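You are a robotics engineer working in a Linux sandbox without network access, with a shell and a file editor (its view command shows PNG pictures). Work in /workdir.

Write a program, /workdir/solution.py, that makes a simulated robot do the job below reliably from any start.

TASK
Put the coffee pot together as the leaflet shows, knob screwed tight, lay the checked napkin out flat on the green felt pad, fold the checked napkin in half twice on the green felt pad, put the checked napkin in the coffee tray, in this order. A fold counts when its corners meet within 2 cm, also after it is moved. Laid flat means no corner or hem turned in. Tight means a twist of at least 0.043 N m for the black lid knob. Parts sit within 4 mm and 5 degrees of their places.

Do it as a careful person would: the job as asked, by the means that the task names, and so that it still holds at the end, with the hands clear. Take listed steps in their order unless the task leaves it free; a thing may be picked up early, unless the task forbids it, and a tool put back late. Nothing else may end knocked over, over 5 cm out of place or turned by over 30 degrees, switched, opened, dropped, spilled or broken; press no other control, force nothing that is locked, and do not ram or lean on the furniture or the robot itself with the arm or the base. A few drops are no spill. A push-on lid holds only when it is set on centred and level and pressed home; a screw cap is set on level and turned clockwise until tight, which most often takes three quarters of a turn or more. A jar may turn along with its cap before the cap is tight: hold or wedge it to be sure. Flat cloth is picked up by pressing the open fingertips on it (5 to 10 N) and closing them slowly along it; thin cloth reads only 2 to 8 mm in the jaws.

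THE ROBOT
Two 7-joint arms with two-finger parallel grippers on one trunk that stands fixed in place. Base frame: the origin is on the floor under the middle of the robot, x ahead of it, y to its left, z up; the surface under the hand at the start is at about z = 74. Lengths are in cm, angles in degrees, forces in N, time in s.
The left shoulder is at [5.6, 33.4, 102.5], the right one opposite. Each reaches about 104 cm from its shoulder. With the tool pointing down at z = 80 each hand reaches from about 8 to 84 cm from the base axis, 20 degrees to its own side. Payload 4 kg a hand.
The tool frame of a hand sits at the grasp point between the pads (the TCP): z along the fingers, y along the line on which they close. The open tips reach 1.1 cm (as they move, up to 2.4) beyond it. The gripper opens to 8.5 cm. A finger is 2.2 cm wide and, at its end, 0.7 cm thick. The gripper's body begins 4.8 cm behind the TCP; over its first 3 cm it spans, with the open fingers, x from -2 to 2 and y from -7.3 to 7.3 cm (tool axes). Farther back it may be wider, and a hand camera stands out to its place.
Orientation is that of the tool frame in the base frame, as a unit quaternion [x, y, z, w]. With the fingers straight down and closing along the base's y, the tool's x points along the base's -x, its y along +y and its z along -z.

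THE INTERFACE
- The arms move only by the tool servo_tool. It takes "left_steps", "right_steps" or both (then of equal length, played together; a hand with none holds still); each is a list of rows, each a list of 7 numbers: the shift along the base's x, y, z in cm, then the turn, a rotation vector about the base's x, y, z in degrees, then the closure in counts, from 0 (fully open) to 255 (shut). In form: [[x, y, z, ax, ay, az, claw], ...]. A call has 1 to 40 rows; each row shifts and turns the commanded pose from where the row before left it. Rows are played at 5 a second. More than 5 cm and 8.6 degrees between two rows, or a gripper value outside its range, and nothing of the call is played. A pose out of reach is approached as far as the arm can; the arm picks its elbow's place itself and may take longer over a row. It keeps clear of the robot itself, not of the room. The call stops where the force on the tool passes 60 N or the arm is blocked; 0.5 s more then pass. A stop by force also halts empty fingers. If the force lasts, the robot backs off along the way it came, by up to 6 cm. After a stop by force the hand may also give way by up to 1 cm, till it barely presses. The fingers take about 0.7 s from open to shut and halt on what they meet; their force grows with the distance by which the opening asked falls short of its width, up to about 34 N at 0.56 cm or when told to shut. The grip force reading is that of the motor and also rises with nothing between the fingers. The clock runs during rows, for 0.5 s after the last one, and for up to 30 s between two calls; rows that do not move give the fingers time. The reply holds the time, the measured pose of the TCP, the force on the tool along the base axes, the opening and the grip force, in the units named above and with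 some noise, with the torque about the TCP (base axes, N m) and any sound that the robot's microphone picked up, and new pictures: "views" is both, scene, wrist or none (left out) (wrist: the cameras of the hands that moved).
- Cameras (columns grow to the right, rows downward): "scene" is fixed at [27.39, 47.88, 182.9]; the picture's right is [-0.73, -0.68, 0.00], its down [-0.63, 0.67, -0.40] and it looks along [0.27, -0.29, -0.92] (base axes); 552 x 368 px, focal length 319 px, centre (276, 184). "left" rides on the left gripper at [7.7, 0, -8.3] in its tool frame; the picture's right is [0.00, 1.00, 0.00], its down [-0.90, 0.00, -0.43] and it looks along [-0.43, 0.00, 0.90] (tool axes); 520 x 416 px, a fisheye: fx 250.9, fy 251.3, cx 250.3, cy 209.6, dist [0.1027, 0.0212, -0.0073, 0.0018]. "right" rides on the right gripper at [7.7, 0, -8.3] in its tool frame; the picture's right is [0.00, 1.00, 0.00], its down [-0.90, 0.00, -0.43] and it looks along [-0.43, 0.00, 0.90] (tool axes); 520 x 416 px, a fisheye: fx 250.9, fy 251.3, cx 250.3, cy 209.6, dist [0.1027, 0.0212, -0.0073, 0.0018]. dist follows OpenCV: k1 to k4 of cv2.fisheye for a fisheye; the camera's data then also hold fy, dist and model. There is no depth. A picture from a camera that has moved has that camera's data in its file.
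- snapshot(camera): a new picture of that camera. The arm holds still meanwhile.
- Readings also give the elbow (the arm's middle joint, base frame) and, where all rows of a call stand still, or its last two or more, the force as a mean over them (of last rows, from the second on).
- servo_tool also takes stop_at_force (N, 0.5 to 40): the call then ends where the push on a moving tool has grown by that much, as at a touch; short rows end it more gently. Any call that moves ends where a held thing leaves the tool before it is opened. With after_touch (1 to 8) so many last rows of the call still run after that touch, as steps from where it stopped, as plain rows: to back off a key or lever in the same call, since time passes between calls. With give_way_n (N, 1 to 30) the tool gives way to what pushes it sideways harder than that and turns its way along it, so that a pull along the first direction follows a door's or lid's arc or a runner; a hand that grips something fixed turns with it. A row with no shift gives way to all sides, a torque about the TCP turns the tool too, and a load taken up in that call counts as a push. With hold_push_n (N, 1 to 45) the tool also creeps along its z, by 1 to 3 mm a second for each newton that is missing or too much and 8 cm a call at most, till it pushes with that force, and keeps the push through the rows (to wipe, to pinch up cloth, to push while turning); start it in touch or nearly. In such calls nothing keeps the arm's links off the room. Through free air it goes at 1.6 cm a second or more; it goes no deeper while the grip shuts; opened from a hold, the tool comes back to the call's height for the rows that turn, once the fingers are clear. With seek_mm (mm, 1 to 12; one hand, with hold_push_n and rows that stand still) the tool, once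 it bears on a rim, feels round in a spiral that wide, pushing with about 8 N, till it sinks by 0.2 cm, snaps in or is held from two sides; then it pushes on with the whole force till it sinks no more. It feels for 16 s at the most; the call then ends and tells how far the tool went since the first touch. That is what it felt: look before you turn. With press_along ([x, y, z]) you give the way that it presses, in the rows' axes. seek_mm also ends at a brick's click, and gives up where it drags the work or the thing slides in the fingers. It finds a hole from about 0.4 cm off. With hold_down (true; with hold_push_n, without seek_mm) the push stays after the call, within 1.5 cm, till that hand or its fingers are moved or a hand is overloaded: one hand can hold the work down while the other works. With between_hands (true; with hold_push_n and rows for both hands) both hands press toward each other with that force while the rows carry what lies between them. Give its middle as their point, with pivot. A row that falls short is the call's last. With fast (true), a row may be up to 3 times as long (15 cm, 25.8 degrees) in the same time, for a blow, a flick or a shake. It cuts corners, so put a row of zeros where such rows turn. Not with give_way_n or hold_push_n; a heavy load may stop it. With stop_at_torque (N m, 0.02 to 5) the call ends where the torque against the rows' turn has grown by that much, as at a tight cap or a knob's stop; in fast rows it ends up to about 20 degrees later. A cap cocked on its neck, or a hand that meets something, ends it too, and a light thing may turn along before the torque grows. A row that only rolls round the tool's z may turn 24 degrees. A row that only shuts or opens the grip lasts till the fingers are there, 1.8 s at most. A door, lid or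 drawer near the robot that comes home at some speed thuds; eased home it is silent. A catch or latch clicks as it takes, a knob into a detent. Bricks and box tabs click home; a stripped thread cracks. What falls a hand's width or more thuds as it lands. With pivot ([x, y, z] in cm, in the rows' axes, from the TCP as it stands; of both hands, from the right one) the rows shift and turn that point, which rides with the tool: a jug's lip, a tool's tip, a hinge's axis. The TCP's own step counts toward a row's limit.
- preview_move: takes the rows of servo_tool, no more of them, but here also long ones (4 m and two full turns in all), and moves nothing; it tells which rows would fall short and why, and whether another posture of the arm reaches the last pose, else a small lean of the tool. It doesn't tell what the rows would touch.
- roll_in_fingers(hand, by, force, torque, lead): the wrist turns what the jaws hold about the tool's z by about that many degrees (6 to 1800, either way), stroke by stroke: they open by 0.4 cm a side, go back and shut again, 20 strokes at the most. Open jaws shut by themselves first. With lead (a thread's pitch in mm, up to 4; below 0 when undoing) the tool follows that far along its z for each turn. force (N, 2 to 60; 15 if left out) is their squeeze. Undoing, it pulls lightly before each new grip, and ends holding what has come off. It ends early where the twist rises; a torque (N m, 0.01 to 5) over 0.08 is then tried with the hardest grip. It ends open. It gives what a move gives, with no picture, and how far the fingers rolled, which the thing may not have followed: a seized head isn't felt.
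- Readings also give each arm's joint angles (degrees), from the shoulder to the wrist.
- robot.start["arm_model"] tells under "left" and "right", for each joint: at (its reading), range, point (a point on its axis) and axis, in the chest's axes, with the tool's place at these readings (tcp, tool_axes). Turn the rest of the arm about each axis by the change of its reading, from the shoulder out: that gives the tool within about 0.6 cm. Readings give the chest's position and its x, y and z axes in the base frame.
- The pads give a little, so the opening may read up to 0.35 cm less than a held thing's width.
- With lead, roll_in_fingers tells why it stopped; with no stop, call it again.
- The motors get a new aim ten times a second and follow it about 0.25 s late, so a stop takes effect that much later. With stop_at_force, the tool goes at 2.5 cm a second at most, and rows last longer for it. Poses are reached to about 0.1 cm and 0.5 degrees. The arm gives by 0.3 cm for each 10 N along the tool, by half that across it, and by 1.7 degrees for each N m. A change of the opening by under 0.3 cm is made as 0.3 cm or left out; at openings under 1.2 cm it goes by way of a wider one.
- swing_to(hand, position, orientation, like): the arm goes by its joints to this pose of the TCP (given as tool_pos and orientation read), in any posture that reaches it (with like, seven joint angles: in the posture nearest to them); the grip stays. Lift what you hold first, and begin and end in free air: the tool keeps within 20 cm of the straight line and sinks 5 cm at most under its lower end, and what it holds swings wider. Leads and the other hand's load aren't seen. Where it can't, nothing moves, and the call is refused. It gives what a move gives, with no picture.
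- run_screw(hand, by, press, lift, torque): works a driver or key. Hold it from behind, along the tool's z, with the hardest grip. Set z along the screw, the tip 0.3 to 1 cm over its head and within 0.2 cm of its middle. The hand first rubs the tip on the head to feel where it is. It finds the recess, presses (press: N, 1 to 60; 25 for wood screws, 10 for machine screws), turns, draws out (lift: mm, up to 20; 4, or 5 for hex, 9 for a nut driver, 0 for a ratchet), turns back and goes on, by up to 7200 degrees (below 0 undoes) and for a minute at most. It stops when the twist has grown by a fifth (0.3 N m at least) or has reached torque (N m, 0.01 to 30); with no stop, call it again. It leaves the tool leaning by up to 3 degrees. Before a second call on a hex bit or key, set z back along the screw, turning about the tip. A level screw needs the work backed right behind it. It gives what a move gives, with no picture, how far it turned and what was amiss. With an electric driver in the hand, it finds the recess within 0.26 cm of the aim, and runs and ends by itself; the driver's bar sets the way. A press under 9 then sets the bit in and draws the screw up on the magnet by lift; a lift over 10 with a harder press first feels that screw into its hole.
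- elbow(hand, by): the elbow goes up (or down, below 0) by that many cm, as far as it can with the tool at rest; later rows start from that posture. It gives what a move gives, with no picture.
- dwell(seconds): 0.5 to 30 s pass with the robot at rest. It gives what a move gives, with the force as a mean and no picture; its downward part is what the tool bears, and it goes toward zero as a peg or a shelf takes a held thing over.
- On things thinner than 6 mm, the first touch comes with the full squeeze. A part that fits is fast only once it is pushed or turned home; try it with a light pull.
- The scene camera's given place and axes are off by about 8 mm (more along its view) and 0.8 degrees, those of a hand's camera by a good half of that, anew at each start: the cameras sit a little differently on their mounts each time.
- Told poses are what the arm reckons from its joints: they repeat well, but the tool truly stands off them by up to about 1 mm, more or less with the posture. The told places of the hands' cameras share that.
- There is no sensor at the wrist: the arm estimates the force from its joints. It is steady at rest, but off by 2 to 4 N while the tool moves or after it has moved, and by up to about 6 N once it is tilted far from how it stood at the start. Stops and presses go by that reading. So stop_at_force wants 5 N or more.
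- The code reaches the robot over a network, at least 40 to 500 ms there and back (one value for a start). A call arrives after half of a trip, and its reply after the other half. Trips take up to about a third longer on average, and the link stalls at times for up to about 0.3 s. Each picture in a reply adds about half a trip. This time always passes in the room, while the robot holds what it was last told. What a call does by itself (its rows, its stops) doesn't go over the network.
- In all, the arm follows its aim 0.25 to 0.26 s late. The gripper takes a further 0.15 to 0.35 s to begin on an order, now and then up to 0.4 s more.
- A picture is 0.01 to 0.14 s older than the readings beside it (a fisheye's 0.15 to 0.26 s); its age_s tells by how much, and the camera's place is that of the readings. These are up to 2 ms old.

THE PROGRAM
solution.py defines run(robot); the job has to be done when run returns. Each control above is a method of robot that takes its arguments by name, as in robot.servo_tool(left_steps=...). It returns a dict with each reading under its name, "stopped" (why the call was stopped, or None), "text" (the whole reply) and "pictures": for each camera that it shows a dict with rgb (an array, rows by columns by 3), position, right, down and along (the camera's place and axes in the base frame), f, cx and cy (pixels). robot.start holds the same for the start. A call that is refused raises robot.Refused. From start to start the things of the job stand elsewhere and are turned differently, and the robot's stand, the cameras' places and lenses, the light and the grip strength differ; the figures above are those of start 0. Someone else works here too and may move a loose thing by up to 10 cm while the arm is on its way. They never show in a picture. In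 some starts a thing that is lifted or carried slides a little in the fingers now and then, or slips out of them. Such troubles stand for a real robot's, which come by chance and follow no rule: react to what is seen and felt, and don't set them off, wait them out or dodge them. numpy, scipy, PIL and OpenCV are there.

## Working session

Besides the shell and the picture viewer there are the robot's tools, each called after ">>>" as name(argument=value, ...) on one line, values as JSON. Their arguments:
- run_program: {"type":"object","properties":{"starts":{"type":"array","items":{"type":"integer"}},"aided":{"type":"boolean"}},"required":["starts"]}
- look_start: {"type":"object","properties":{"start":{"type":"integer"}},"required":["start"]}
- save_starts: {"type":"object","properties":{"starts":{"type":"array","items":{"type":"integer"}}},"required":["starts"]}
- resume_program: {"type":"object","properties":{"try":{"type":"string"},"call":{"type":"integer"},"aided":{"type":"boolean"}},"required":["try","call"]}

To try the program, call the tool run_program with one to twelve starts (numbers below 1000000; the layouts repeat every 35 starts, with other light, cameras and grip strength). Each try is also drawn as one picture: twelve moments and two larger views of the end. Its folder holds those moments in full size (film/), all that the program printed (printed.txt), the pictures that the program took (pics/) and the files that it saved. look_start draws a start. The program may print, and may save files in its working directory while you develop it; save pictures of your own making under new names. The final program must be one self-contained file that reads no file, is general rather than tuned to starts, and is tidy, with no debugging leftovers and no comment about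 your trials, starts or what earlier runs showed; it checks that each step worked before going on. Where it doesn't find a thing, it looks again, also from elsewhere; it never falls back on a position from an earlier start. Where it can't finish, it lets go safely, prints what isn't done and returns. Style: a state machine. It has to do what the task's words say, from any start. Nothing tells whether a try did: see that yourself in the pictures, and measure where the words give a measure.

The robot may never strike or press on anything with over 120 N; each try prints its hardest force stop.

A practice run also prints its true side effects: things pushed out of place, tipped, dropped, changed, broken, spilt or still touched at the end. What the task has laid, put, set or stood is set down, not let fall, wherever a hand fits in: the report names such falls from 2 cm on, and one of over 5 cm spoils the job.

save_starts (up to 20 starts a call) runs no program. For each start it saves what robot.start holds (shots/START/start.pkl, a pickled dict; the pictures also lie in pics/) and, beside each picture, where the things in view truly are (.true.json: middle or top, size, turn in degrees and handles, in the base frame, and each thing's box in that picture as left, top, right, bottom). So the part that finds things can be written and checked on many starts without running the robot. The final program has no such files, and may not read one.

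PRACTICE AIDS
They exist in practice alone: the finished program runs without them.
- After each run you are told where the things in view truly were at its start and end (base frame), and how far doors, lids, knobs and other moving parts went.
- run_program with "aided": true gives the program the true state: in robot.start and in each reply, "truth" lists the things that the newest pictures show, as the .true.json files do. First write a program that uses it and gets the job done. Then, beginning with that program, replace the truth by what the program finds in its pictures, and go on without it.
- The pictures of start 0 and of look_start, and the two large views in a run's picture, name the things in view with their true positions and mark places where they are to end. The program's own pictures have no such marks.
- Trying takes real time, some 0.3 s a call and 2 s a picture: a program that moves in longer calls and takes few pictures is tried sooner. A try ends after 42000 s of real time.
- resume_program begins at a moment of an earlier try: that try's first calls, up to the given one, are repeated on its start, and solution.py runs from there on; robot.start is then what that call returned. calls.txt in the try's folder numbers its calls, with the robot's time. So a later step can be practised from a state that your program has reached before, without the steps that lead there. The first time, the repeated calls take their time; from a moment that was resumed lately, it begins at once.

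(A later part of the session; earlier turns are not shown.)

```bash
cd /workdir; cat src/d_table.py src/f_cloth.py src/y_run.py src/z_dev.py; cat dev/x1.py dev/x_cloth.py dev/mk.sh dev/res.sh dev/l2.sh dev/t_fo.py
```

```text
# ---------------------------------------------------------------- the pad and the tray

class Rectangle(namedtuple("Rectangle", "centre yaw size")):
    """An upright rectangle on the table; size is along yaw and across it."""

    @classmethod
    def around(cls, xy):
        centre, size, yaw = cv2.minAreaRect(np.asarray(xy, np.float32))
        swapped = round((yaw - wrap(yaw, 90)) / 90) % 2
        return cls(np.array(centre), wrap(yaw, 90), np.array(size[::-1] if swapped else size))

    @property
    def axes(self):
        return heading(np.array([self.yaw, self.yaw + 90]))

    def place(self, local):
        return self.centre + np.asarray(local) @ self.axes

    @property
    def corners(self):
        return self.place(self.size / 2 * np.array([[-1, -1], [1, -1], [1, 1], [-1, 1]]))

    def beyond(self, xy):
        """How far places lie outside; negative inside."""
        return (np.abs((np.asarray(xy)[..., :2] - self.centre) @ self.axes.T) - self.size / 2).max(-1)

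    def sides(self, count):
        """Points along the four sides, and the outward direction at each."""
        normals = np.repeat(heading(np.arange(4) * 90), count, 0)
        along = np.tile(np.linspace(-0.88, 0.88, count), 4)[:, None] * normals[:, ::-1]
        return self.place((normals + along) * self.size / 2), normals @ self.axes


def find_pad(view):
    """The green patch on the table, roughly, or None."""
    chart = Chart(view.on_plane(view.middle, PAD_TOP), 60, 0.4)
    rgb, seen = view.colours(at(chart.xy, PAD_TOP))
    green = largest(chart.depth(seen & (chart.blur(greenness(rgb), 0.4) > 0.1)) > 1.0)
    if green.sum() * chart.cell ** 2 < 300:
        return None
    return Rectangle.around(chart.xy[chart.depth(~green) < 1.0])


def calibrate(views, pad):
    """Fits a camera's mount and the pad to the pad's edges as seen with the hand turned several ways.

    Returns the mount, the pad and the typical misfit.
    """
    def rectangle(state):
        return Rectangle(state[6:8], state[8], state[9:])

    def misfit(state, edges):
        gaps = []
        for view, pixels in zip(views, edges):
            view.remount(state[:6])
            gaps.append(rectangle(state).beyond(view.on_plane(pixels, PAD_TOP)))
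        return np.concatenate(gaps + [0.1 * state[:6]])

    state = np.r_[np.zeros(6), pad.centre, pad.yaw, pad.size]
    for reach in (2.0, 1.0, 0.7):
        points, outward = rectangle(state).sides(40)
        edges = []
        for view in views:
            view.remount(state[:6])
            pixels, found = falling_edges(view, at(points, PAD_TOP), at(outward, 0), reach,
                                          lambda rgb: rgb[..., 1] - rgb[..., 0], 6)
            beside, _ = view.colours(at(points[:, None] + outward[:, None] * [[-reach], [reach]], PAD_TOP))
            edges.append(pixels[found & (greenness(beside[:, 0]) > 0.08) & (blueness(beside[:, 1]) < 0.1)])
        fit = least_squares(misfit, state, args=(edges,), loss="cauchy", f_scale=reach / 8)
        state = fit.x
    return state[:6], rectangle(state), np.median(np.abs(fit.fun)) if len(fit.fun) > 150 else np.inf


TRAY_SIZE, TRAY_RIM, TRAY_FLOOR = np.array([22.5, 21.0]), TABLE + 3.0, TABLE + 0.5


def find_tray(view, centre, pad, least=1.2):
    """The tray, known by its light, narrow rim around wood yellower than the table; None if it is not in sight."""
    chart = Chart(centre, 36, 0.2)
    rgb, seen = view.colours(at(chart.xy, TRAY_RIM))
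    seen &= pad.beyond(chart.xy) > 0
    light = lightness(rgb)
    ridge = seen * np.tanh((chart.blur(light, 0.15) - chart.blur(light, 0.7)) / 0.06)
    yellow = seen * np.tanh((yellowness(rgb) - np.median(yellowness(rgb)[seen])) / 0.05)
    best, best_value = None, 0.0
    for yaw in range(-90, 90, 2):
        beyond = Rectangle(np.zeros(2), yaw, TRAY_SIZE).beyond(Chart((0, 0), 16, chart.cell).xy)
        rim, floor = np.abs(beyond + 0.3) < 0.25, beyond < 0
        place, value = chart.peak(cv2.filter2D(ridge, -1, rim / rim.sum()) + cv2.filter2D(yellow, -1, floor / floor.sum()))
        if value > best_value:
            best, best_value = Rectangle(place, yaw, TRAY_SIZE), value
    note("tray", best, best_value)
    return best if best_value > least else None


# ---------------------------------------------------------------- seeing the napkin

SIDE, CHECK, STRIPE = 31.2, 3.9, 1.1
CURLED = 0.6  # so much of a corner's tip is missing from the outline where it does not lie flat
HALO = 0.25  # by which the light cloth outshines the dark felt around it

# A point of the outline: the bearing from it into the cloth, how much it looks like a corner of the napkin
# (0 to 1), and how many of that corner's two hems are striped.
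Tip = namedtuple("Tip", "place inward likeness stripes")


class Quadrangle(namedtuple("Quadrangle", "corners hems missing waviness")):
    """Corners, anticlockwise from the near right one; side lengths; how much of each corner's tip is not
    seen; and how far the outline strays from the sides."""

    @property
    def centre(self):
        return self.corners.mean(0)

    @property
    def middles(self):
        return (self.corners + np.roll(self.corners, -1, 0)) / 2

    @property
    def yaw(self):
        return float(wrap(bearing(np.roll(self.corners, -1, 0) - self.corners), 90).mean())


def cloth_mask(chart, rgb, seen, on_pad):
    """The cells that hang together with the napkin's red stripes and are neither felt nor wood; None if none."""
    rgb = chart.blur(rgb, 0.12)
    red, light = redness(rgb), lightness(rgb)
    stripes = seen & (red - chart.blur(red, 0.9) > 0.012) & (red > np.median(red[seen & ~on_pad]) + 0.03)
    stripes &= largest(chart.depth(~stripes) < 1.7)
    if stripes.sum() * chart.cell ** 2 < 12:
        return None
    away = chart.depth(~stripes)
    felt = on_pad & (greenness(rgb) > 0.5 * np.percentile(np.r_[greenness(rgb)[on_pad & seen], 0.2], 90))
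    labels = np.full(seen.shape, cv2.GC_PR_BGD, np.uint8)
    labels[chart.depth(away < 2.2) > 1.9] = cv2.GC_PR_FGD
    labels[chart.depth(away < 2.0) > 2.6] = cv2.GC_FGD
    labels[(away > 5.5) | felt | ~seen] = cv2.GC_BGD
    features = np.clip(np.stack([60 * light - 150, 110 + 600 * yellowness(rgb), 110 + 400 * red], -1), 0, 255)
    cv2.grabCut(features.astype(np.uint8), labels, None, None, None, 3, cv2.GC_INIT_WITH_MASK)
    on_wood = (labels % 2 == 1) & ((away < 1) | (light > np.percentile(light[stripes], 20) - 0.2))
    mask = np.where(on_pad, seen & ~felt & (away < 5.5), on_wood)
    return ndimage.binary_fill_holes(largest(chart.blur(mask, 0.22) > 0.5))


class Cloth:
    """The napkin as one picture shows it from above."""

    def __init__(self, view, centre, room):
        self.view = view
        self.chart = chart = Chart(centre, 34, 0.15)
        ground, pad = at(chart.xy, PAD_TOP + 0.1), room.pad
        rgb, seen = view.colours(ground)
        x, y = np.moveaxis(chart.xy - pad.centre, -1, 0)
        table = (x > -pad.size[0] / 2 - 2) & ((x < 24) | (y < -14))
        clear = (np.abs(room.tray.beyond(chart.xy)) > 1.2) & (chart.depth(chart.blur(blueness(rgb), 0.4) < 0.2) > 1.0)
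        self.mask = cloth_mask(chart, rgb, seen & table & clear, pad.beyond(chart.xy) < -0.3)
        if self.mask is None:
            raise Trouble("the napkin is not in sight")
        self.red = redness(rgb)
        self.cells = chart.xy[self.mask]
        self.area, self.centre = len(self.cells) * chart.cell ** 2, self.cells.mean(0)
        self.outline = chart.xy[self.mask & (chart.depth(self.mask) < 1.2 * chart.cell)]
        self.whole = chart.read(chart.depth(seen), self.outline).min() > 0.5

    def tips(self):
        """The points of the outline, sharpest first."""
        reach = 3.0
        disc = norm(Chart((0, 0), reach, self.chart.cell).xy) < reach
        angles = 360 * self.chart.read(cv2.filter2D(self.mask.astype(np.float32), -1, disc / disc.sum()), self.outline)
        tips = []
        while angles.min() < 155:
            place = self.outline[np.argmin(angles)]
            tips.append(self.match_corner(place, bearing(self.cells[norm(self.cells - place) < 5.5].mean(0) - place)))
            angles[norm(self.outline - place) < 3.5] = 360
        return tips

    def match_corner(self, place, inward):
        """Lays the pattern of each of the napkin's corners, with its two hems, over this point of the outline."""
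        cell, before, size, play = 0.25, 4, 42, 12
        along = (np.arange(size) - before + 0.5) * cell
        u, v = np.meshgrid(along, along, indexing="ij")
        body = (np.minimum(u, v) > 0.2) & (u + v > 3)
        hems = np.sign(np.minimum(u, v)) * (np.abs(np.abs(np.minimum(u, v)) - 0.65) < 0.35) * (u + v > 3)
        lines = [(along % CHECK < STRIPE) if striped else (along % CHECK > CHECK - STRIPE) for striped in (0, 1)]
        wide = (np.moveaxis(np.indices((size + play + 6,) * 2), 0, -1) - before - play + 0.5) * cell
        red = np.where(self.mask, np.clip(self.red, *np.percentile(self.red[self.mask], [20, 95])),
                       np.median(self.red[self.mask]))
        best = Tip(place, float(inward), 0.0, 0)
        for angle in inward + np.arange(-24, 25, 3):
            points = place + wide @ heading(np.array([angle - 45, angle + 45]))
            edges = cv2.matchTemplate(self.chart.read(self.mask, points), np.float32(hems / (hems > 0).sum()), cv2.TM_CCORR)
            patch = self.chart.read(red, points)
            for first, second in itertools.product((0, 1), (0, 1)):
                pattern = np.float32(lines[first][:, None] + 1.0) * np.float32(lines[second] + 1.0)
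                match = cv2.matchTemplate(patch, pattern, cv2.TM_CCOEFF_NORMED, mask=body.astype(np.uint8))
                likeness = float((np.nan_to_num(match, posinf=0) * np.maximum(edges, 0)).max())
                if likeness > best.likeness:
                    best = best._replace(likeness=likeness, stripes=first + second)
        return best

    def quadrangle(self):
        """Where the outline's four sides meet if they are drawn on straight, and how the outline departs from them."""
        corners = Rectangle.around(self.outline).corners
        for band in (3.5, 1.5, 0.8):
            corners = np.array([self.meeting_point(corners[k], corners[[k - 1, (k + 1) % 4]], band) for k in range(4)])
        hems = np.roll(corners, -1, 0) - corners
        offsets = self.outline[:, None] - corners
        off_hem = np.abs(np.einsum("nkd,kd->nk", offsets, heading(bearing(hems) + 90))).min(1)
        between = norm(offsets).min(1) > 4.5
        corners += np.sqrt(2) * HALO * unit(corners.mean(0) - corners)
        return Quadrangle(corners, norm(hems) - 2 * HALO, norm(offsets).min(0), off_hem[between].max(initial=0))

    def meeting_point(self, corner, neighbours, band):
        normals, levels = [], []
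        for span in neighbours - corner:
            axes = heading(bearing(span) + np.array([0, 90]))
            along, aside = ((self.outline - corner) @ axes.T).T
            near = (along > 0.11 * norm(span)) & (along < 5 + 0.3 * norm(span)) & (np.abs(aside) < band)
            if near.sum() < 12:
                return corner
            slope, offset = np.polyfit(along[near], aside[near], 1)
            normals.append(axes[1] - slope * axes[0])
            levels.append(normals[-1] @ corner + offset)
        return np.linalg.lstsq(normals, levels)[0]


def drift(before, after, place, expected, reach):
    """How far the cloth around a place has moved between two views, by its pattern and its hems."""
    cell = 0.1
    patch, field = (redness(view.colours(at(Chart(middle, half, cell).xy, place[2]))[0])
                    for view, middle, half in ((before, place, 5.0), (after, place[:2] + expected, 5.0 + reach)))
    white, red = np.percentile(patch[25:-25, 25:-25], [25, 90])
    match = cv2.matchTemplate(*(np.float32(np.clip(layer, 1.5 * white - 0.5 * red, red)) for layer in (field, patch)), cv2.TM_CCOEFF_NORMED)
    shift, likeness = Chart(expected, reach, cell).peak(match)
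    note("drift", shift, likeness)
    return shift if likeness > 0.4 else expected


# ---------------------------------------------------------------- the job

class Job(Machine):
    """The steps of the task in their order, each done by a machine of its own."""

    patience = 4
    DUTIES = ("putting the coffee pot together", "laying the napkin out flat", "folding the napkin twice",
              "putting the napkin in the tray")

    def __init__(self, rig):
        super().__init__(rig)
        self.done = 0

    def step(self, machine, following, done):
        """Runs a step's machine. A napkin that has come into disorder is laid out anew."""
        try:
            if not machine.run():
                return self.withdraw
        except Spoilt as spoilt:
            print(spoilt)
            self.done = 1
            return self.spread
        self.done = done
        return following

    # The states.

    def begin(self):
        return self.step(Bearings(self.rig), self.assemble, 0)

    def assemble(self):
        return self.step(Assembly(self.rig), self.spread, 1)

    def spread(self):
        return self.step(Spreading(self.rig), self.fold, 2)

    def fold(self):
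        return self.step(Folding(self.rig, 0), self.fold_again, 2)

    def fold_again(self):
        return self.step(Folding(self.rig, 1), self.stow, 3)

    def stow(self):
        return self.step(Stowing(self.rig), self.withdraw, 4)

    def withdraw(self):
        for arm in self.rig.arms:
            self.park(arm)

    def recover(self):
        self.abandon()
        return self.withdraw


def run(robot):
    job = Job(Rig(robot))
    job.run()
    if job.done < len(job.DUTIES):
        print("Not done: %s." % "; ".join(job.DUTIES[job.done:]))


# ---- development only
import pickle as _pk, time as _tm, traceback as _tb
_LOG=[]; _F=open('log.txt','w'); _T0=_tm.time(); TRUTH={}; _CLK=[0]
def note(*a):
    s=' '.join(np.array2string(x,precision=2,suppress_small=True,max_line_width=300).replace('\n','') if isinstance(x,np.ndarray) else f'{x:.2f}' if isinstance(x,float) else str(x) for x in a)
    _F.write(f'[{_CLK[0]:.0f}|{_tm.time()-_T0:.0f}] '+s+'\n'); _F.flush()
class _Spy:
    def __init__(s,r):
        s._r=r; s.Refused=r.Refused; s.start=dict(r.start); s.n=0
        if 'left_tool_pos' not in s.start: s.start.update(r.dwell(seconds=.5)); s.n=1
        if 'arm_model' not in s.start: s.start['arm_model']=_MODEL
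        s._truth(s.start)
    def _truth(s,r):
        t=r.get('truth')
        if isinstance(t,dict): t=t.get('things')
        for a in t or []: TRUTH[a['name']]=a
    def __getattr__(s,k):
        f=getattr(s._r,k)
        def g(**kw):
            r=f(**kw); s.n+=1; s._truth(r)
            if k!='snapshot' and 'clock' in r:
                _CLK[0]=r['clock']
                hs=[h for h in('left','right') if h+'_steps' in kw or kw.get('hand')==h] or ['left','right']
                note(f'   #{s.n}',k,{a:b for a,b in kw.items() if 'steps' not in a and a not in('orientation','like','position','hand')} or '',*[f"|{h[0]} {r[h+'_tool_pos']} F{r[h+'_contact_force']} T{r[h+'_torque'][2]} g{r[h+'_finger_gap']} q{np.round(r[h+'_joint angles']).astype(int).tolist()} E{r[h+'_elbow'][1]:.0f}" for h in hs],('STOP '+r['stopped'][:90]) if r['stopped'] else '',
                  ' / '.join(l for l in r['text'].split('\n') if not l.startswith(('left','right','clock','chest','truth')))[:400])
            return r
        return g
_pic=Rig.picture
def _picture(s,arm):
    v=_pic(s,arm); import sys
    f=sys._getframe(1); tag=[]
    while f and len(tag)<4: tag.append(f.f_code.co_name); f=f.f_back
    d=dict(v.__dict__); d['tool']=tuple(v.tool); d.pop('free'); d['rgb']=cv2.imencode('.png',v.rgb)[1]
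    _LOG.append(dict(view=d,arm=arm.name,mount=arm.mount.copy(),tag=getattr(s,'tag',None) or '<'.join(tag),truth=dict(TRUTH),call=s.robot.n)); note(f'   #{s.robot.n} pic',len(_LOG)-1,arm.name,_LOG[-1]['tag'])
    return v
Rig.picture=_picture
_NAMES={'pot':'blue enamel pot','filter chamber':'filter chamber','tamper':'coffee tamper','water sieve':'water sieve','lid':'enamel lid','knob':'black lid knob'}
def err(part,centre,arm=None):
    t=TRUTH.get(_NAMES[part.name]); return None if t is None else np.r_[(centre-t['centre'])@(np.eye(3) if arm is None else arm.axes),t['tilt']]
def _wrap(cls):
    import functools
    r=cls.run
    class C(Counter):
        def __setitem__(s,k,v): note('STATE',k,v); Counter.__setitem__(s,k,v)
    def run(s): s.visits=C(); return r(s)
    cls.run=run
_wrap(Machine)
_print=print
def print(*a): note('PRINT',*a); _print(' '.join(map(str,a))[:110] if 'Error' not in str(a) else a[0])
_run=run
def run(robot):
    try: _run(_Spy(robot))
    except Exception: note(_tb.format_exc()); print(_tb.format_exc()[-600:])
    finally: _pk.dump(_LOG,open('log.pkl','wb')); note('end'); _F.flush()
_MODEL={'left': {'point': [[6.0, 33.0, -12.84], [5.62, 33.38, 0.0], [13.08, 41.57, 17.9], [20.69, 48.84, 36.13], [36.96, 36.12, 33.21], [45.36, 29.88, 31.55], [45.38, 29.89, 14.81]], 'tcp': [45.4, 29.91, 0.6]}, 'right': {'point': [[6.0, -33.0, -12.84], [6.3, -33.45, 0.0], [11.54, -30.74, 20.2], [15.99, -27.03, 40.44], [29.9, -12.36, 35.34], [37.18, -5.12, 32.73], [37.25, -5.12, 15.98]], 'tcp': [37.31, -5.14, 1.78]}}
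def keep(rig): note('KEEP',repr(dict(pad=[np.array(a).tolist() for a in rig.room.pad],tray=[np.array(a).tolist() for a in rig.room.tray],mounts=[a.mount.tolist() for a in rig.arms],posts={k:[(np.array(p[0]).tolist(),float(p[1]),float(p[2])) for p in v] for k,v in rig.room.posts.items()})))
def report(what,shape):
    c=np.array(TRUTH.get('checked napkin',{}).get('own_corners',np.zeros((4,3)))); d=np.sort(norm(c[:,None]-c)[np.triu_indices(4,1)])
    note(what,'gaps',d[:2] if what=='FOLD1' else d[-1],'hems',shape.hems,'miss',shape.missing,shape.waviness,c)
def NAP(): return np.array(TRUTH.get('checked napkin',{}).get('own_corners',np.zeros((4,3))))
def shot(rig,arm,what):
    rig.tag='trial'; rig.picture(arm); rig.tag=None; c=NAP(); note('TRIAL',what,[a.gap for a in rig.arms],c)
def both(rig,what,arms):
    if PICS:
        rig.tag='trial'
        for a in arms: rig.picture(a)
    rig.tag=None; note('TRIAL',what,[a.gap for a in rig.arms],NAP())
def watch(rig,what):
    if PICS>1 and what=='turn': rig.travel(rig.left, viewpoint(at(rig.right.pos, TABLE), 45, -90, 50 * heading(-90)))
    if PICS>1 and what=='hang': rig.travel(rig.left, rig.left.within_reach(viewpoint(at(rig.room.tray.centre, TABLE+8), 48, -70, 60 * heading(-70))))
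    both(rig,what,rig.arms if PICS>1 else [rig.right])
PICS=globals().get('PICS',1)

def run(robot):
    rig=restored(robot); EdgeWork.patience=5
    for F in (lambda:Folding(rig,0),lambda:Folding(rig,1),lambda:Stowing(rig))[FROM:TO]:
        F=F(); F.recover=lambda:None
        if not(F.run() and F.visits['check']): break
FROM,TO=0,2

PICS=1
def fake_pot(rig):
    t=TRUTH['blue enamel pot']; c=np.array(t['centre'][:2])
    rig.room.posts['pot']=[(c,5.5,86.),(c,4.6,94),(c,1.5,97)]+[(c+o*heading(t['yaw']),1.5,86.) for o in(-8.7,-6.5,6.5,8.7)]
def assemble(self):
    fake_pot(self.rig); keep(self.rig); return self.spread
Job.assemble=assemble; Job.patience=1; Spreading.patience=18; EdgeWork.patience=9
#!/bin/bash
# usage: mk.sh [experiment files]  -> dev build of solution.py
cd /workdir; cat $(ls src/[a-y]_*.py) "$@" src/z_dev.py > solution.py; cat $(ls src/[a-y]_*.py) > dev/lib.py; python3 -m py_compile solution.py && wc -l solution.py
#!/bin/bash
# res.sh RUN file... : dev build for resume_program from RUN
r=$1; shift
{ echo; echo -n "KEPT="; grep -h KEEP /workdir/runs/$r/log.txt | tail -1 | sed 's/.*KEEP //'; cat <<'P'
def restored(robot):
    rig=Rig(robot); K=KEPT
    rig.room.pad,rig.room.tray=(Rectangle(np.array(K[k][0]),K[k][1],np.array(K[k][2])) for k in('pad','tray'))
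    for a,m in zip(rig.arms,K['mounts']): a.mount=np.array(m)
    rig.room.posts={k:[(np.array(p[0]),p[1],p[2]) for p in v] for k,v in K['posts'].items()}
    rig.room.napkin=rig.room.pad.place([-5,-4]); keep(rig); return rig
P
} > /tmp/kept.py; /workdir/dev/mk.sh /tmp/kept.py "$@"
#!/bin/bash
cd /workdir; date; r=$(ls runs | tail -1); dev/lg.sh $r 230 | grep -E '\] (TRIAL|drift|astray|FOLD|TRAY|tray|pinched|PRINT)|STOP|Error'; grep -o 'E-[0-9]*' runs/$r/log.txt | sort | tail -1; cd dev; python3 t_c.py ${r%%_*}
import sys,re,glob,numpy as np
np.set_printoptions(precision=1,suppress=True,linewidth=200,floatmode='fixed')
def C(l):
    m=re.findall(r'\[\[.*?\]\]',l)[-1]; return np.array([float(x) for x in re.findall(r'-?\d+\.?\d*',m)]).reshape(-1,3)
for d in sorted(sum([glob.glob('../runs/%s_start*'%r) for r in sys.argv[1:]],[]),key=lambda s:(s.split('_')[0],int(s.split('start')[1]))):
    L=[l for l in open(d+'/log.txt') if re.search(r'\] (TRIAL|FOLD|TRAY)',l)]
    print(d[8:])
    i=0
    for k,l in enumerate(L):
        if 'TRIAL in' in l and k+4<len(L) and 'TRIAL top' in L[k+2] and 'down' in L[k+3]:
            c0=C(L[k-1]); n=L[k-1].split()[1]
            o=np.argsort(c0[:,0]); near,far=o[:2],o[2:]
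            if n=='FOLD0':
                near=near[np.argsort(-c0[near,1])]; far=far[np.argsort(-c0[far,1])]
                for j,s in enumerate('LR'):
                    print('  F1',s,'before z %.1f %.1f'%(c0[near[j],2],c0[far[j],2]),'gap',re.findall(r'shut \[(.*?)\]',L[k+1])[0].split(',')[j],'down',C(L[k+3])[near[j]]-C(L[k+3])[far[j]],'after',C(L[k+4])[near[j]]-C(L[k+4])[far[j]],'far z %.1f'%C(L[k+4])[far[j],2], 'far moved',(C(L[k+4])-C(L[k+2]))[far[j],:2])
            else:
                for t,x in(('before',L[k-1]),('shut',L[k+1]),('down',L[k+3]),('after',L[k+4])):
                    c=C(x); print('  F2 %-6s'%t,'near pair',c[near[0]]-c[near[1]],'far pair',c[far[0]]-c[far[1]],'near-far',c[near].mean(0)-c[far].mean(0),re.findall(r'(?:shut|down) \[(.*?)\]',x))
```

```bash
cd /workdir; cat src/m_job.py; cat dev/t_c.py; cat dev/lg.sh
```

```text
# ---------------------------------------------------------------- the state machine

class Machine:
    """Each state is a method that does one step, checks it and returns the next state."""

    patience = 8

    def __init__(self, rig):
        self.rig, self.room = rig, rig.room
        self.visits = Counter()

    def run(self):
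        """Runs from the state begin to the end; False where a state has been tried too often."""
        state = self.begin
        while state is not None:
            self.visits[state.__name__] += 1
            if self.visits[state.__name__] > self.patience:
                with contextlib.suppress(Trouble, self.rig.robot.Refused):
                    self.abandon()
                return False
            try:
                state = state()
            except (Trouble, self.rig.robot.Refused) as trouble:
                print("%s: %s" % (state.__name__, trouble))
                state = self.recover
        return True

    def abandon(self):
        for arm in self.rig.arms:
            self.free_hand(arm)

    def raise_hand(self, arm, by):
        self.rig.move({arm: [arm.within_reach(arm.goal._replace(pos=arm.pos + by * UP))]}, step=1.5)

    def free_hand(self, arm):
        """Opens the fingers a little and draws them back and up."""
        self.rig.grip(arm, min(arm.gap + 1.5, OPEN))
        self.rig.move({arm: [arm.within_reach(arm.goal._replace(pos=arm.pos - 4 * arm.axes[:, 2]))]}, step=1.5)
        self.raise_hand(arm, 5)

    def search_shift(self, state):
        """Nothing at first; then ever other and wider steps aside, for a state that looks for something."""
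        return 4 * min(self.visits[state] - 1, 3) * heading(130 * self.visits[state])

    def view_tray(self, near):
        return self.rig.look(self.rig.right, viewpoint(at(near, TABLE), 40, 0, (30, 0)))

    def sight_tray(self, near):
        tray = find_tray(self.view_tray(near), near, self.room.pad)
        self.room.tray = tray or self.room.tray
        return tray

    def rest_goal(self, arm):
        beside = 0.0 if self.room.pad is None else self.room.pad.centre[1]
        return Goal(np.array([48.0, beside + 36 * arm.side, TABLE + 34]), attitude(0, (14, 0)), OPEN)

    def park(self, arm):
        if abs(arm.axes[1, 2]) > 0.5:
            self.raise_hand(arm, max(TABLE + 26 - arm.pos[2], 0))
            self.rig.swing(arm, self.rest_goal(arm))
        if norm(arm.pos - self.rest_goal(arm).pos) > 2:
            self.rig.travel(arm, self.rest_goal(arm))
        if abs(arm.joints[2]) > 25:
            self.rig.swing(arm, self.rest_goal(arm))


class Bearings(Machine):
    """Finds the pad and calibrates both hand cameras on it."""

    def begin(self):
        for arm in self.rig.arms:
            self.rig.swing(arm, self.rest_goal(arm))
        return self.seek_pad

    def recover(self):
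        return self.begin

    def seek_pad(self):
        ahead = np.array([58.0, (0, 15, -15)[(self.visits["seek_pad"] - 1) % 3], TABLE])
        self.room.pad = find_pad(self.rig.look(self.rig.right, viewpoint(ahead, 44)))
        return self.seek_pad if self.room.pad is None else self.calibrate_camera

    def calibrate_camera(self):
        arm = self.rig.left if self.rig.right.mount.any() else self.rig.right
        middle = at(self.room.pad.centre, PAD_TOP)
        views = [self.rig.look(arm, viewpoint(middle + [0, aside * arm.side, 0], distance, yaw * arm.side, lean))
                 for aside, distance, yaw, lean in ((10, 36, 80, (8, 0)), (-10, 36, -70, (8, 0)), (0, 42, 0, (14, 0)))]
        mount, pad, misfit = calibrate(views, find_pad(views[-1]) or self.room.pad)
        if misfit > 0.1 or np.abs(mount).max() > 3:
            raise Trouble("the pad's edges do not fit")
        arm.mount, self.room.pad, self.room.napkin = mount, pad, pad.place([-5, -28])
        return self.seek_tray if arm is self.rig.right else None

    def seek_tray(self):
        if not self.sight_tray(self.room.pad.centre + [22, -32] + self.search_shift("seek_tray")):
            return self.seek_tray
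        self.park(self.rig.right)
        return self.calibrate_camera


class Assembly(Machine):
    """Stacks the parts on the pot in the leaflet's order with the left hand, and screws the knob tight."""

    def __init__(self, rig):
        super().__init__(rig)
        self.arm = rig.left
        self.stack = [POT]
        self.feet = {}
        self.spout = heading(0)
        self.held = None
        self.sag = 0.0
        self.set_in = self.threaded = False

    @property
    def part(self):
        return LEAFLET[len(self.stack) - 1]

    @property
    def stack_top(self):
        return TABLE + max(part.seat + part.height for part in self.stack)

    def record(self, part, foot):
        self.feet[part] = foot
        self.room.posts[part.name] = [(foot, part.radius, foot[2] + part.height)]
        if part is POT:
            self.room.posts[part.name] += [(foot[:2] + out * self.spout, 1.5, foot[2] + part.height)
                                           for out in (-8.7, -6.5, 6.5, 8.7)]

    def holding(self, part):
        return self.arm.asked_gap == SHUT and -0.3 < self.arm.gap - part.grasp.width < 0.5

    def held_pose(self):
        """The held part's foot and axis in the base frame."""
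        foot, axis = self.held
        return self.arm.pos + self.arm.axes @ foot, self.arm.axes @ axis

    def note_held(self, foot, axis):
        self.held = (foot - self.arm.pos) @ self.arm.axes, axis @ self.arm.axes

    def carrying_goal(self, foot, yaw):
        """The goal that holds the part upright with its foot there."""
        axes = attitude(yaw)
        axis = axes @ self.held[1]
        axes = turn(unit(np.cross(axis, UP)) * np.degrees(np.arccos(np.clip(axis[2], -1, 1)))) @ axes
        return Goal(foot - axes @ self.held[0], axes, SHUT)

    def carry(self, part, foot, yaw):
        rim = self.held[0] + part.radius * unit(np.cross(at(heading(np.arange(0, 360, 30)), 0), self.held[1]))
        self.rig.travel(self.arm, self.carrying_goal(foot, yaw), rim, (part.name,), step=3)

    def grasp_goal(self, part):
        """The most upright grasp of the part that the arm reaches with room around the hand."""
        foot, grasp, arm = self.feet[part], part.grasp, self.arm
        options = []
        for swing, side, tilt in itertools.product(range(-140, 141, 20), (1, -1), (0, 8, 16, 24)):
            yaw = bearing(arm.outward(foot)) + swing
            axes = attitude(yaw, tilt * heading(yaw))
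            tips = foot + at(side * grasp.radius * heading(yaw + 90), part.height - grasp.depth + tilt / 90)
            goal = Goal(tips - tip_length(grasp.width) * axes[:, 2], axes, grasp.gap)
            room = self.room.clearance(arm.outline(goal), self.beneath(part))
            slack = arm.slack(goal._replace(pos=goal.pos + 4 * UP))
            options.append((min(room, 3) + 5 * min(slack, 0.3) - tilt / 16 - abs(swing) / 200, goal))
        return max(options, key=lambda option: option[0])[1]

    def beneath(self, part):
        """The names of the part and of those that it stands on."""
        return [other.name for other, foot in self.feet.items() if norm((foot - self.feet[part])[:2]) < 3]

    def sight(self, view, part, half):
        """Looks for the part around where it was; how far it has moved, or None if it is not there."""
        foot = self.feet[part]
        sighting = find_part([view], part, foot, half, foot[2])
        note("sight", part.name, sighting.foot, sighting.quality)
        if sighting.quality < part.ring.least:
            return None
        self.record(part, sighting.foot)
        return norm(sighting.foot - foot)

    def take(self, part):
        """Grips the part, unless a look on the way shows that it stands elsewhere."""
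        rig, arm = self.rig, self.arm
        goal = self.grasp_goal(part)
        grip = goal.pos - self.feet[part]
        on_table = self.feet[part][2] < TABLE + 1
        hovers = [Goal(part.height * UP - 4.5 * goal.axes[:, 2], goal.axes, OPEN),
                  goal._replace(pos=grip + (part.grasp.depth + 0.8) * UP)]
        for hover in hovers:
            hover = arm.within_reach(hover._replace(pos=self.feet[part] + hover.pos))
            if hover.gap == OPEN and (not on_table or self.room.clearance(arm.outline(hover), [part.name]) < 1.5):
                continue
            rig.travel(arm, hover if on_table else hover._replace(pos=hover.pos + 2.5 * UP))
            moved = self.sight(rig.picture(arm), part, 3) if on_table else 0
            if moved is None or moved > 0.7:
                raise Trouble("the %s is not where it was" % part.name)
        goal = goal._replace(pos=self.feet[part] + grip)
        rig.go({arm: [goal._replace(pos=at(goal.pos, arm.pos[2] - 0.4)), goal]}, stop_at_force=10)
        rig.grip(arm, SHUT)
        if not self.holding(part):
            raise Trouble("the jaws read %.1f cm on the %s" % (arm.gap, part.name))
        across = (self.feet[part] - arm.pos) @ arm.axes[:, 1]
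        self.note_held(self.feet[part] + arm.axes[:, 1] * (np.sign(across) * part.grasp.radius - across), UP)
        self.sag = sag_of(rig.picture(arm), part, self.held_pose()[0])
        note("gripped", part.name, arm.gap, "nominal", err(part, self.held_pose()[0] + part.height / 2 * UP, arm), self.sag)

    def lower(self, *feet):
        """Lowers the held part's foot through these places till it is borne; how far short it stopped."""
        arm = self.arm
        grip = arm.pos - self.held_pose()[0]
        for _ in range(2):
            ahead = [foot for foot in feet[:-1] if foot[2] < self.held_pose()[0][2]] + [feet[-1]]
            self.rig.move({arm: [Goal(foot + grip) for foot in ahead]}, step=0.3, stop_at_force=7)
            if self.held_pose()[0][2] - feet[-1][2] < 0.15:
                break
        return self.held_pose()[0][2] - feet[-1][2]

    def let_go(self, part):
        foot = self.held_pose()[0]
        self.rig.grip(self.arm, part.grasp.width + 1.4)
        self.held = None
        self.record(part, foot)
        rise = part.grasp.depth + (3.5 if part is TAMPER else 1.5)
        self.raise_hand(self.arm, rise + 0.5)

    def look_down_on(self, part):
        target = at(self.feet[POT], max(self.stack_top, TABLE + part.seat + part.height))
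        return self.rig.look(self.arm, viewpoint(target, 23, bearing(self.arm.outward(target))))

    # The states.

    def begin(self):
        return self.survey

    def recover(self):
        if self.held is not None and self.holding(self.part):
            return self.set_aside
        self.held = None
        self.free_hand(self.arm)
        if self.threaded:
            return self.screw
        near_stack = POT in self.feet and norm((self.arm.pos - self.feet[POT])[:2]) < 10
        return self.inspect if near_stack else self.survey

    def abandon(self):
        if self.held is not None and self.holding(self.part):
            self.set_aside()
        super().abandon()

    def survey(self):
        middle = self.room.pad.centre + [0, 40]
        shift = 4 * heading(130 * self.visits["survey"]) * (self.visits["survey"] > 1)
        views = [self.rig.look(self.arm, viewpoint(at(middle + shift + offset, TABLE), 40, 0, lean))
                 for offset, lean in (((-8, -4), (14, 0)), ((10, -2), (25, 0)), ((0, 12), (14, 10)))]
        found = []
        for part in (POT, LID, CHAMBER, SIEVE, TAMPER, KNOB):
            if part in self.stack[1:]:
                continue
            shown = self.topmost if part is POT else part
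            sighting = find_part(views, shown, middle, 32, TABLE + shown.seat * (part is POT), found)
            note("survey", part.name, sighting.foot, sighting.quality)
            if sighting.quality < shown.ring.least:
                if part in (POT, self.part):
                    return self.survey
                continue
            found.append((part, at(sighting.foot, TABLE if part is POT else self.room.ground(sighting.foot))))
            if part is POT:
                self.spout = spout_line(views, found[0][1])
                self.shift_stack(shown, sighting.foot)
            else:
                self.record(*found[-1])
        return self.measure_pot if len(self.stack) == 1 else self.pick

    @property
    def topmost(self):
        return max(self.stack, key=lambda part: part.seat + part.height)

    def shift_stack(self, part, foot):
        """Follows the whole stack if one of its parts shows that it has been moved."""
        if POT not in self.feet:
            self.record(POT, foot)
        shift = at(foot - self.feet[part], 0)
        if norm(shift) > 0.6:
            for member in self.stack:
                self.record(member, self.feet[member] + shift)
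        return norm(shift) > 0.6

    def measure_pot(self):
        moved = self.sight(self.look_down_on(POT), POT, 3)
        if moved is None:
            return self.survey
        return self.draw_pot if norm(self.overreach()) > 0.6 else self.pick

    def overreach(self):
        """The shift of the pot that lets an upright hand work on top of the stack."""
        top = Goal(at(self.feet[POT], TABLE + 26), attitude(0))
        return self.arm.within_reach(top).pos - top.pos

    def draw_pot(self):
        shift = self.overreach()
        self.take(POT)
        start = self.arm.pos + 0.6 * UP
        self.rig.move({self.arm: [Goal(start), Goal(start + shift + 0.5 * unit(shift))]}, step=0.5)
        self.lower(at(self.held_pose()[0], TABLE))
        self.let_go(POT)
        self.record(POT, at(self.feet[POT], TABLE))
        return self.measure_pot

    def pick(self):
        if self.part not in self.feet:
            return self.survey
        self.take(self.part)
        self.rig.go({self.arm: [Goal(self.arm.pos + 2.5 * UP)]}, step=1)
        if self.part is KNOB and self.held[1][2] > -0.998:
            return self.set_aside
        return self.offer

    def set_aside(self):
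        """Stands the part on the pad, to take it afresh."""
        spot = at(self.room.pad.centre + [-4, 4], PAD_TOP)
        self.carry(self.part, spot + 2 * UP, 0)
        self.lower(spot)
        self.let_go(self.part)
        self.record(self.part, spot)
        return self.survey

    def offer(self):
        """Holds the part just short of the stack, where one picture shows both."""
        part, outward = self.part, self.arm.outward(self.feet[POT])
        self.carry(part, at(self.feet[POT][:2] - 8.5 * outward, self.stack_top + 2.5), bearing(outward))
        if not self.holding(part):
            raise Trouble("the %s has slipped out" % part.name)
        view = self.rig.picture(self.arm)
        below = find_part([view], self.topmost, self.feet[self.topmost], 11, self.feet[self.topmost][2])
        note("below", below.foot - self.feet[self.topmost], below.quality)
        if below.quality < self.topmost.ring.least:
            raise Trouble("the pot is not where it was")
        if self.shift_stack(self.topmost, below.foot):
            return self.set_aside if part is CHAMBER and norm(self.overreach()) > 0.6 else self.offer
        slid = sag_of(view, part, self.held_pose()[0]) - self.sag
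        note("slid", slid)
        if slid > 0.3 and part is not KNOB:
            self.note_held(self.held_pose()[0] - slid * UP, UP)
        self.record(self.topmost, below.foot if self.topmost is not POT else (below.foot + self.feet[POT]) / 2)
        note("held", part.name, self.arm.gap, "nominal", err(part, self.held_pose()[0] + part.height / 2 * UP, self.arm))
        return self.start_thread if part is KNOB else self.seat

    def seat(self):
        """Enters the mouth below at its middle, and comes to rest on the pot's axis."""
        part, arm = self.part, self.arm
        mouth = at(self.feet[self.topmost], self.stack_top)
        over = self.carrying_goal(mouth + 2 * UP, bearing(arm.outward(mouth)))
        self.rig.go({arm: [over]}, step=2, rest=1)
        short = self.lower(mouth + 0.3 * UP, mouth - 0.3 * UP, at(self.feet[POT], TABLE + part.seat + 0.2),
                           at(self.feet[POT], TABLE + part.seat))
        note("short", short)
        if short > (2.0 if part is TAMPER else 0.45):
            self.rig.move({arm: [over]}, step=1)
            return self.offer if self.visits["seat"] % 2 else self.set_aside
        self.let_go(part)
        self.set_in = True
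        return self.inspect

    def inspect(self):
        """Looks whether the part sits in its place, or lies on top of the stack."""
        part = self.part
        view = self.look_down_on(part)
        shown = part._replace(ring=TAMPER_HEAD) if part is TAMPER else part
        seated = find_part([view], shown, self.feet[POT], 2, TABLE + part.seat)
        note("inspect", part.name, seated.foot - self.feet[POT], seated.quality, "ERR", err(part, seated.foot + part.height / 2 * UP))
        if self.set_in and seated.quality > shown.ring.least and norm((seated.foot - self.feet[POT])[:2]) < 0.35:
            self.record(part, seated.foot)
            self.stack.append(part)
            self.visits.clear()
            self.set_in = False
            return None if part is KNOB else self.pick
        self.set_in = False
        if self.threaded:
            return self.screw
        atop = find_part([view], part, self.feet[POT], 5, self.stack_top)
        best = max(seated, atop, key=lambda sighting: sighting.quality)
        note("atop", atop.foot - self.feet[POT], atop.quality)
        if best.quality < part.ring.least:
            return self.survey
        self.record(part, best.foot)
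        return self.pick

    def twist(self, angle, push):
        """Turns the knob clockwise while pressing, so that friction holds the lid."""
        count = int(angle / 12) + 1
        row = [0.0, 0.0, 0.0, *map(float, self.arm.axes[:, 2] * angle / count), counts(SHUT)]
        stopped = self.rig.play({self.arm: [[0.0] * 6 + [counts(SHUT)]] * 3 + [row] * count}, hold_push_n=push)
        if stopped:
            raise Trouble(stopped)

    def start_thread(self):
        """Sets the knob on the stud and gives it a first turn; it has caught if the lid then rises with it."""
        rig, arm, lid = self.rig, self.arm, self.feet[LID]
        over = self.carrying_goal(at(lid, self.stack_top + 1.5), bearing(arm.outward(lid)) + STROKE / 2)
        rig.go({arm: [over._replace(pos=at(arm.pos, over.pos[2])), over]}, step=2)
        rig.settle(arm, over)
        short = self.lower(at(lid, TABLE + KNOB.seat + THREAD))
        note("short", short)
        if short > 0.2 or self.visits["start_thread"] > 1:
            rig.play({arm: [[0.0] * 6 + [counts(SHUT)]] * 3}, hold_push_n=6, seek_mm=3)
        self.twist(STROKE, 5)
        low, sag = arm.pos, sag_of(rig.picture(arm), LID, lid)
        rig.settle(arm, Goal(low + 0.7 * UP), step=0.5)
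        risen = sag - sag_of(rig.picture(arm), LID, lid)
        note("risen", risen, arm.pos - low)
        if risen < 0.3:
            return self.offer
        rig.move({arm: [Goal(low + 0.1 * UP)]}, step=0.3)
        self.held, self.threaded = None, True
        return self.screw

    def screw(self):
        """Runs the knob down with a turn to spare, then presses harder: the lid slips only above the wanted twist."""
        rig, arm = self.rig, self.arm
        grip = at(self.feet[POT], TABLE + KNOB.seat + KNOB.height - 1.2 + tip_length(KNOB.grasp.width))
        middle, loose = bearing(arm.outward(grip)), KNOB.grasp.width + 1.7
        if norm(arm.pos - grip) > 2:
            rig.travel(arm, Goal(grip + 2.5 * UP, attitude(middle), loose))
        for angle, push in [(STROKE, 5)] * 6 + [(45, 12)] * 2:
            rig.grip(arm, loose)
            rig.move({arm: [Goal(grip + push / 15 * UP, attitude(middle + angle / 2))]})
            rig.settle(arm, Goal(grip))
            rig.grip(arm, SHUT)
            if not self.holding(KNOB):
                self.threaded = False
                raise Trouble("the knob is not on the lid")
            self.twist(angle, push)
        self.note_held(at(grip, TABLE + KNOB.seat), UP)
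        self.let_go(KNOB)
        self.set_in = True
        return self.inspect


STROKE = 220
THREAD = 0.3
from t_seq import *
V=[v for r in runs(*sys.argv[1:]) for v in load(r)]
T=[v for a in('left','right') for v in V if v.tag=='trial' and v.arm==a]
mont([label(v.rgb[60:400,70:430].copy(),f'{v.arm} {v.call}') for v in T+V[-1:]]+[draw(v,18,.1,outline=False)[0][10:350,:360] for v in V if 'look_at_cloth' in v.tag][-1:],'/workdir/dev/o.png',5,1.0)
#!/bin/bash
# compact log: lg.sh run [width]
grep -v ' pic ' /workdir/runs/$1/log.txt -h | sed -e 's/servo_tool//; s/ q\[[^]]*\]//g; s/|[0-9]*\] */] /; s/, /,/g; s/  */ /g' -e "s/'//g" | cut -c1-${2:-200}
```

```bash
cd /workdir/dev; python3 t_c.py 073; cd ..; dev/lg.sh 073_start13 230 | grep -E '\] (TRIAL|drift|astray|FOLD|TRAY|tray|pinched|PRINT)|STOP|Error'
```

```text
[351] FOLD0 gaps 43.56 hems [31.13 30.98 31.2 31.53] miss [0.72 0.64 0.5 0.59] 0.64 [[71.7 -2.3 74.5] [72.6 28.5 74.5] [41.2 28.6 74.5] [41.4 -1.9 74.5]]
[372] drift [-6.39 -0.65] 0.98
[372] drift [-6.24 -0.45] 0.97
[372] astray [[ 0. -0.1] [ 0.2 0.1]] [[34.88 28.26] [35. -3.07]] [[66. -2.5 74.5] [66.3 28.4 74.5] [35.4 28. 73.3] [35.4 -2.2 73.8]]
[387] TRIAL in [7.53,7.67] [[66. -2.5 74.5] [66.3 28.4 74.5] [35.4 28. 73.3] [35.4 -2.2 73.8]]
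[394] TRIAL up [1.49,1.51] [[66. -2.5 74.5] [66.3 28.4 74.5] [34.9 27.8 75.4] [35.3 -2.6 75.3]]
[397] TRIAL shut [0.16,0.11] [[66. -2.5 74.5] [66.3 28.4 74.5] [34.8 27.4 75.4] [35.3 -2.8 75.3]]
[406] drift [-15.69 -0.82] 0.95
[406] drift [-15.37 -0.07] 0.92
[406] TRIAL top [[56.78 28. ] [57. -2.23]] [[56.2 -2.5 74.5] [56.7 28. 74.5] [43.2 27.9 86.8] [43.1 -3. 86.8]]
[414] TRIAL down [0.16,0.11] [[56.2 -2.5 74.5] [57.2 28. 74.5] [56.3 27. 77.4] [56.3 -2.4 76.9]]
[418] TRIAL out [2.75,2.83] [[56.2 -2.5 74.5] [57.2 28. 74.5] [56.7 28.4 75.6] [57.3 -2. 75.7]]
[435] FOLD1 gaps [1.27 1.7 ] hems [15.67 31.52 15.64 32.08] miss [0.07 0.17 0.52 0.35] 0.33 [[56.2 -2.5 74.5] [57.2 28. 74.5] [56.7 28.4 75.6] [57.3 -2. 75.7]]
[438] FOLD1 gaps [1.27 1.7 ] hems [15.7 31.48 15.7 32.07] miss [0.06 0.2 0.52 0.28] 0.29 [[56.2 -2.5 74.5] [57.2 28. 74.5] [56.7 28.4 75.6] [57.3 -2. 75.7]]
[460] FOLD1 gaps [1.12 1.57] hems [30.88 15.58 31.66 15.78] miss [0.22 0.47 0.26 0.11] 0.43 [[42.3 5.7 74.5] [72.3 6. 74.5] [72.6 6.4 75.5] [42.8 4.7 75.6]]
[476] drift [-6.94 -4.8 ] 0.81
[476] drift [-7.64 -4.95] 0.86
[476] astray [[-0.3 -0.5] [ 0.4 -0.6]] [[33.95 15.67] [34.61 -0.39]] [[34.6 1.6 73. ] [64.5 -1. 74.5] [64.8 -0.5 75.5] [34.4 0.7 75. ]]
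[492] TRIAL in [7.53,7.56] [[34.6 1.6 73. ] [64.5 -1. 74.5] [64.8 -0.5 75.5] [34.4 0.7 74.9]]
[498] TRIAL up [1.51,1.49] [[34.1 1.7 74.4] [64.5 -1. 74.5] [64.8 -0.5 75.5] [34.7 1.2 76.2]]
[502] TRIAL shut [0.19,0.19] [[34. 2. 74.4] [64.5 -1. 74.5] [64.8 -0.5 75.5] [34.1 0.9 75.1]]
[511] drift [-17.95 -5.63] 0.94
[511] drift [-17.87 -5.43] 0.94
[511] TRIAL top [[54.45 16.02] [55.11 0.46]] [[43.1 1.6 86.8] [54.3 0.3 74.5] [54.5 0.8 75.5] [42.7 0.2 86.9]]
[518] TRIAL down [0.19,0.16] [[54.9 2.8 75.5] [54.5 0.3 74.5] [54.8 0.7 75. ] [54.1 1.7 76.3]]
[522] TRIAL out [2.81,2.75] [[54.9 2.4 75.5] [54.4 0.2 74.5] [54.7 0.5 74.9] [54.5 1.3 74.8]]
[540] FOLD2 gaps 2.47 hems [16.08 16.7 15.69 16.02] miss [0.48 0.54 1.05 0.21] 0.35 [[54.9 2.4 75.5] [54.4 0.2 74.5] [54.7 0.5 74.9] [54.5 1.3 74.8]]
```

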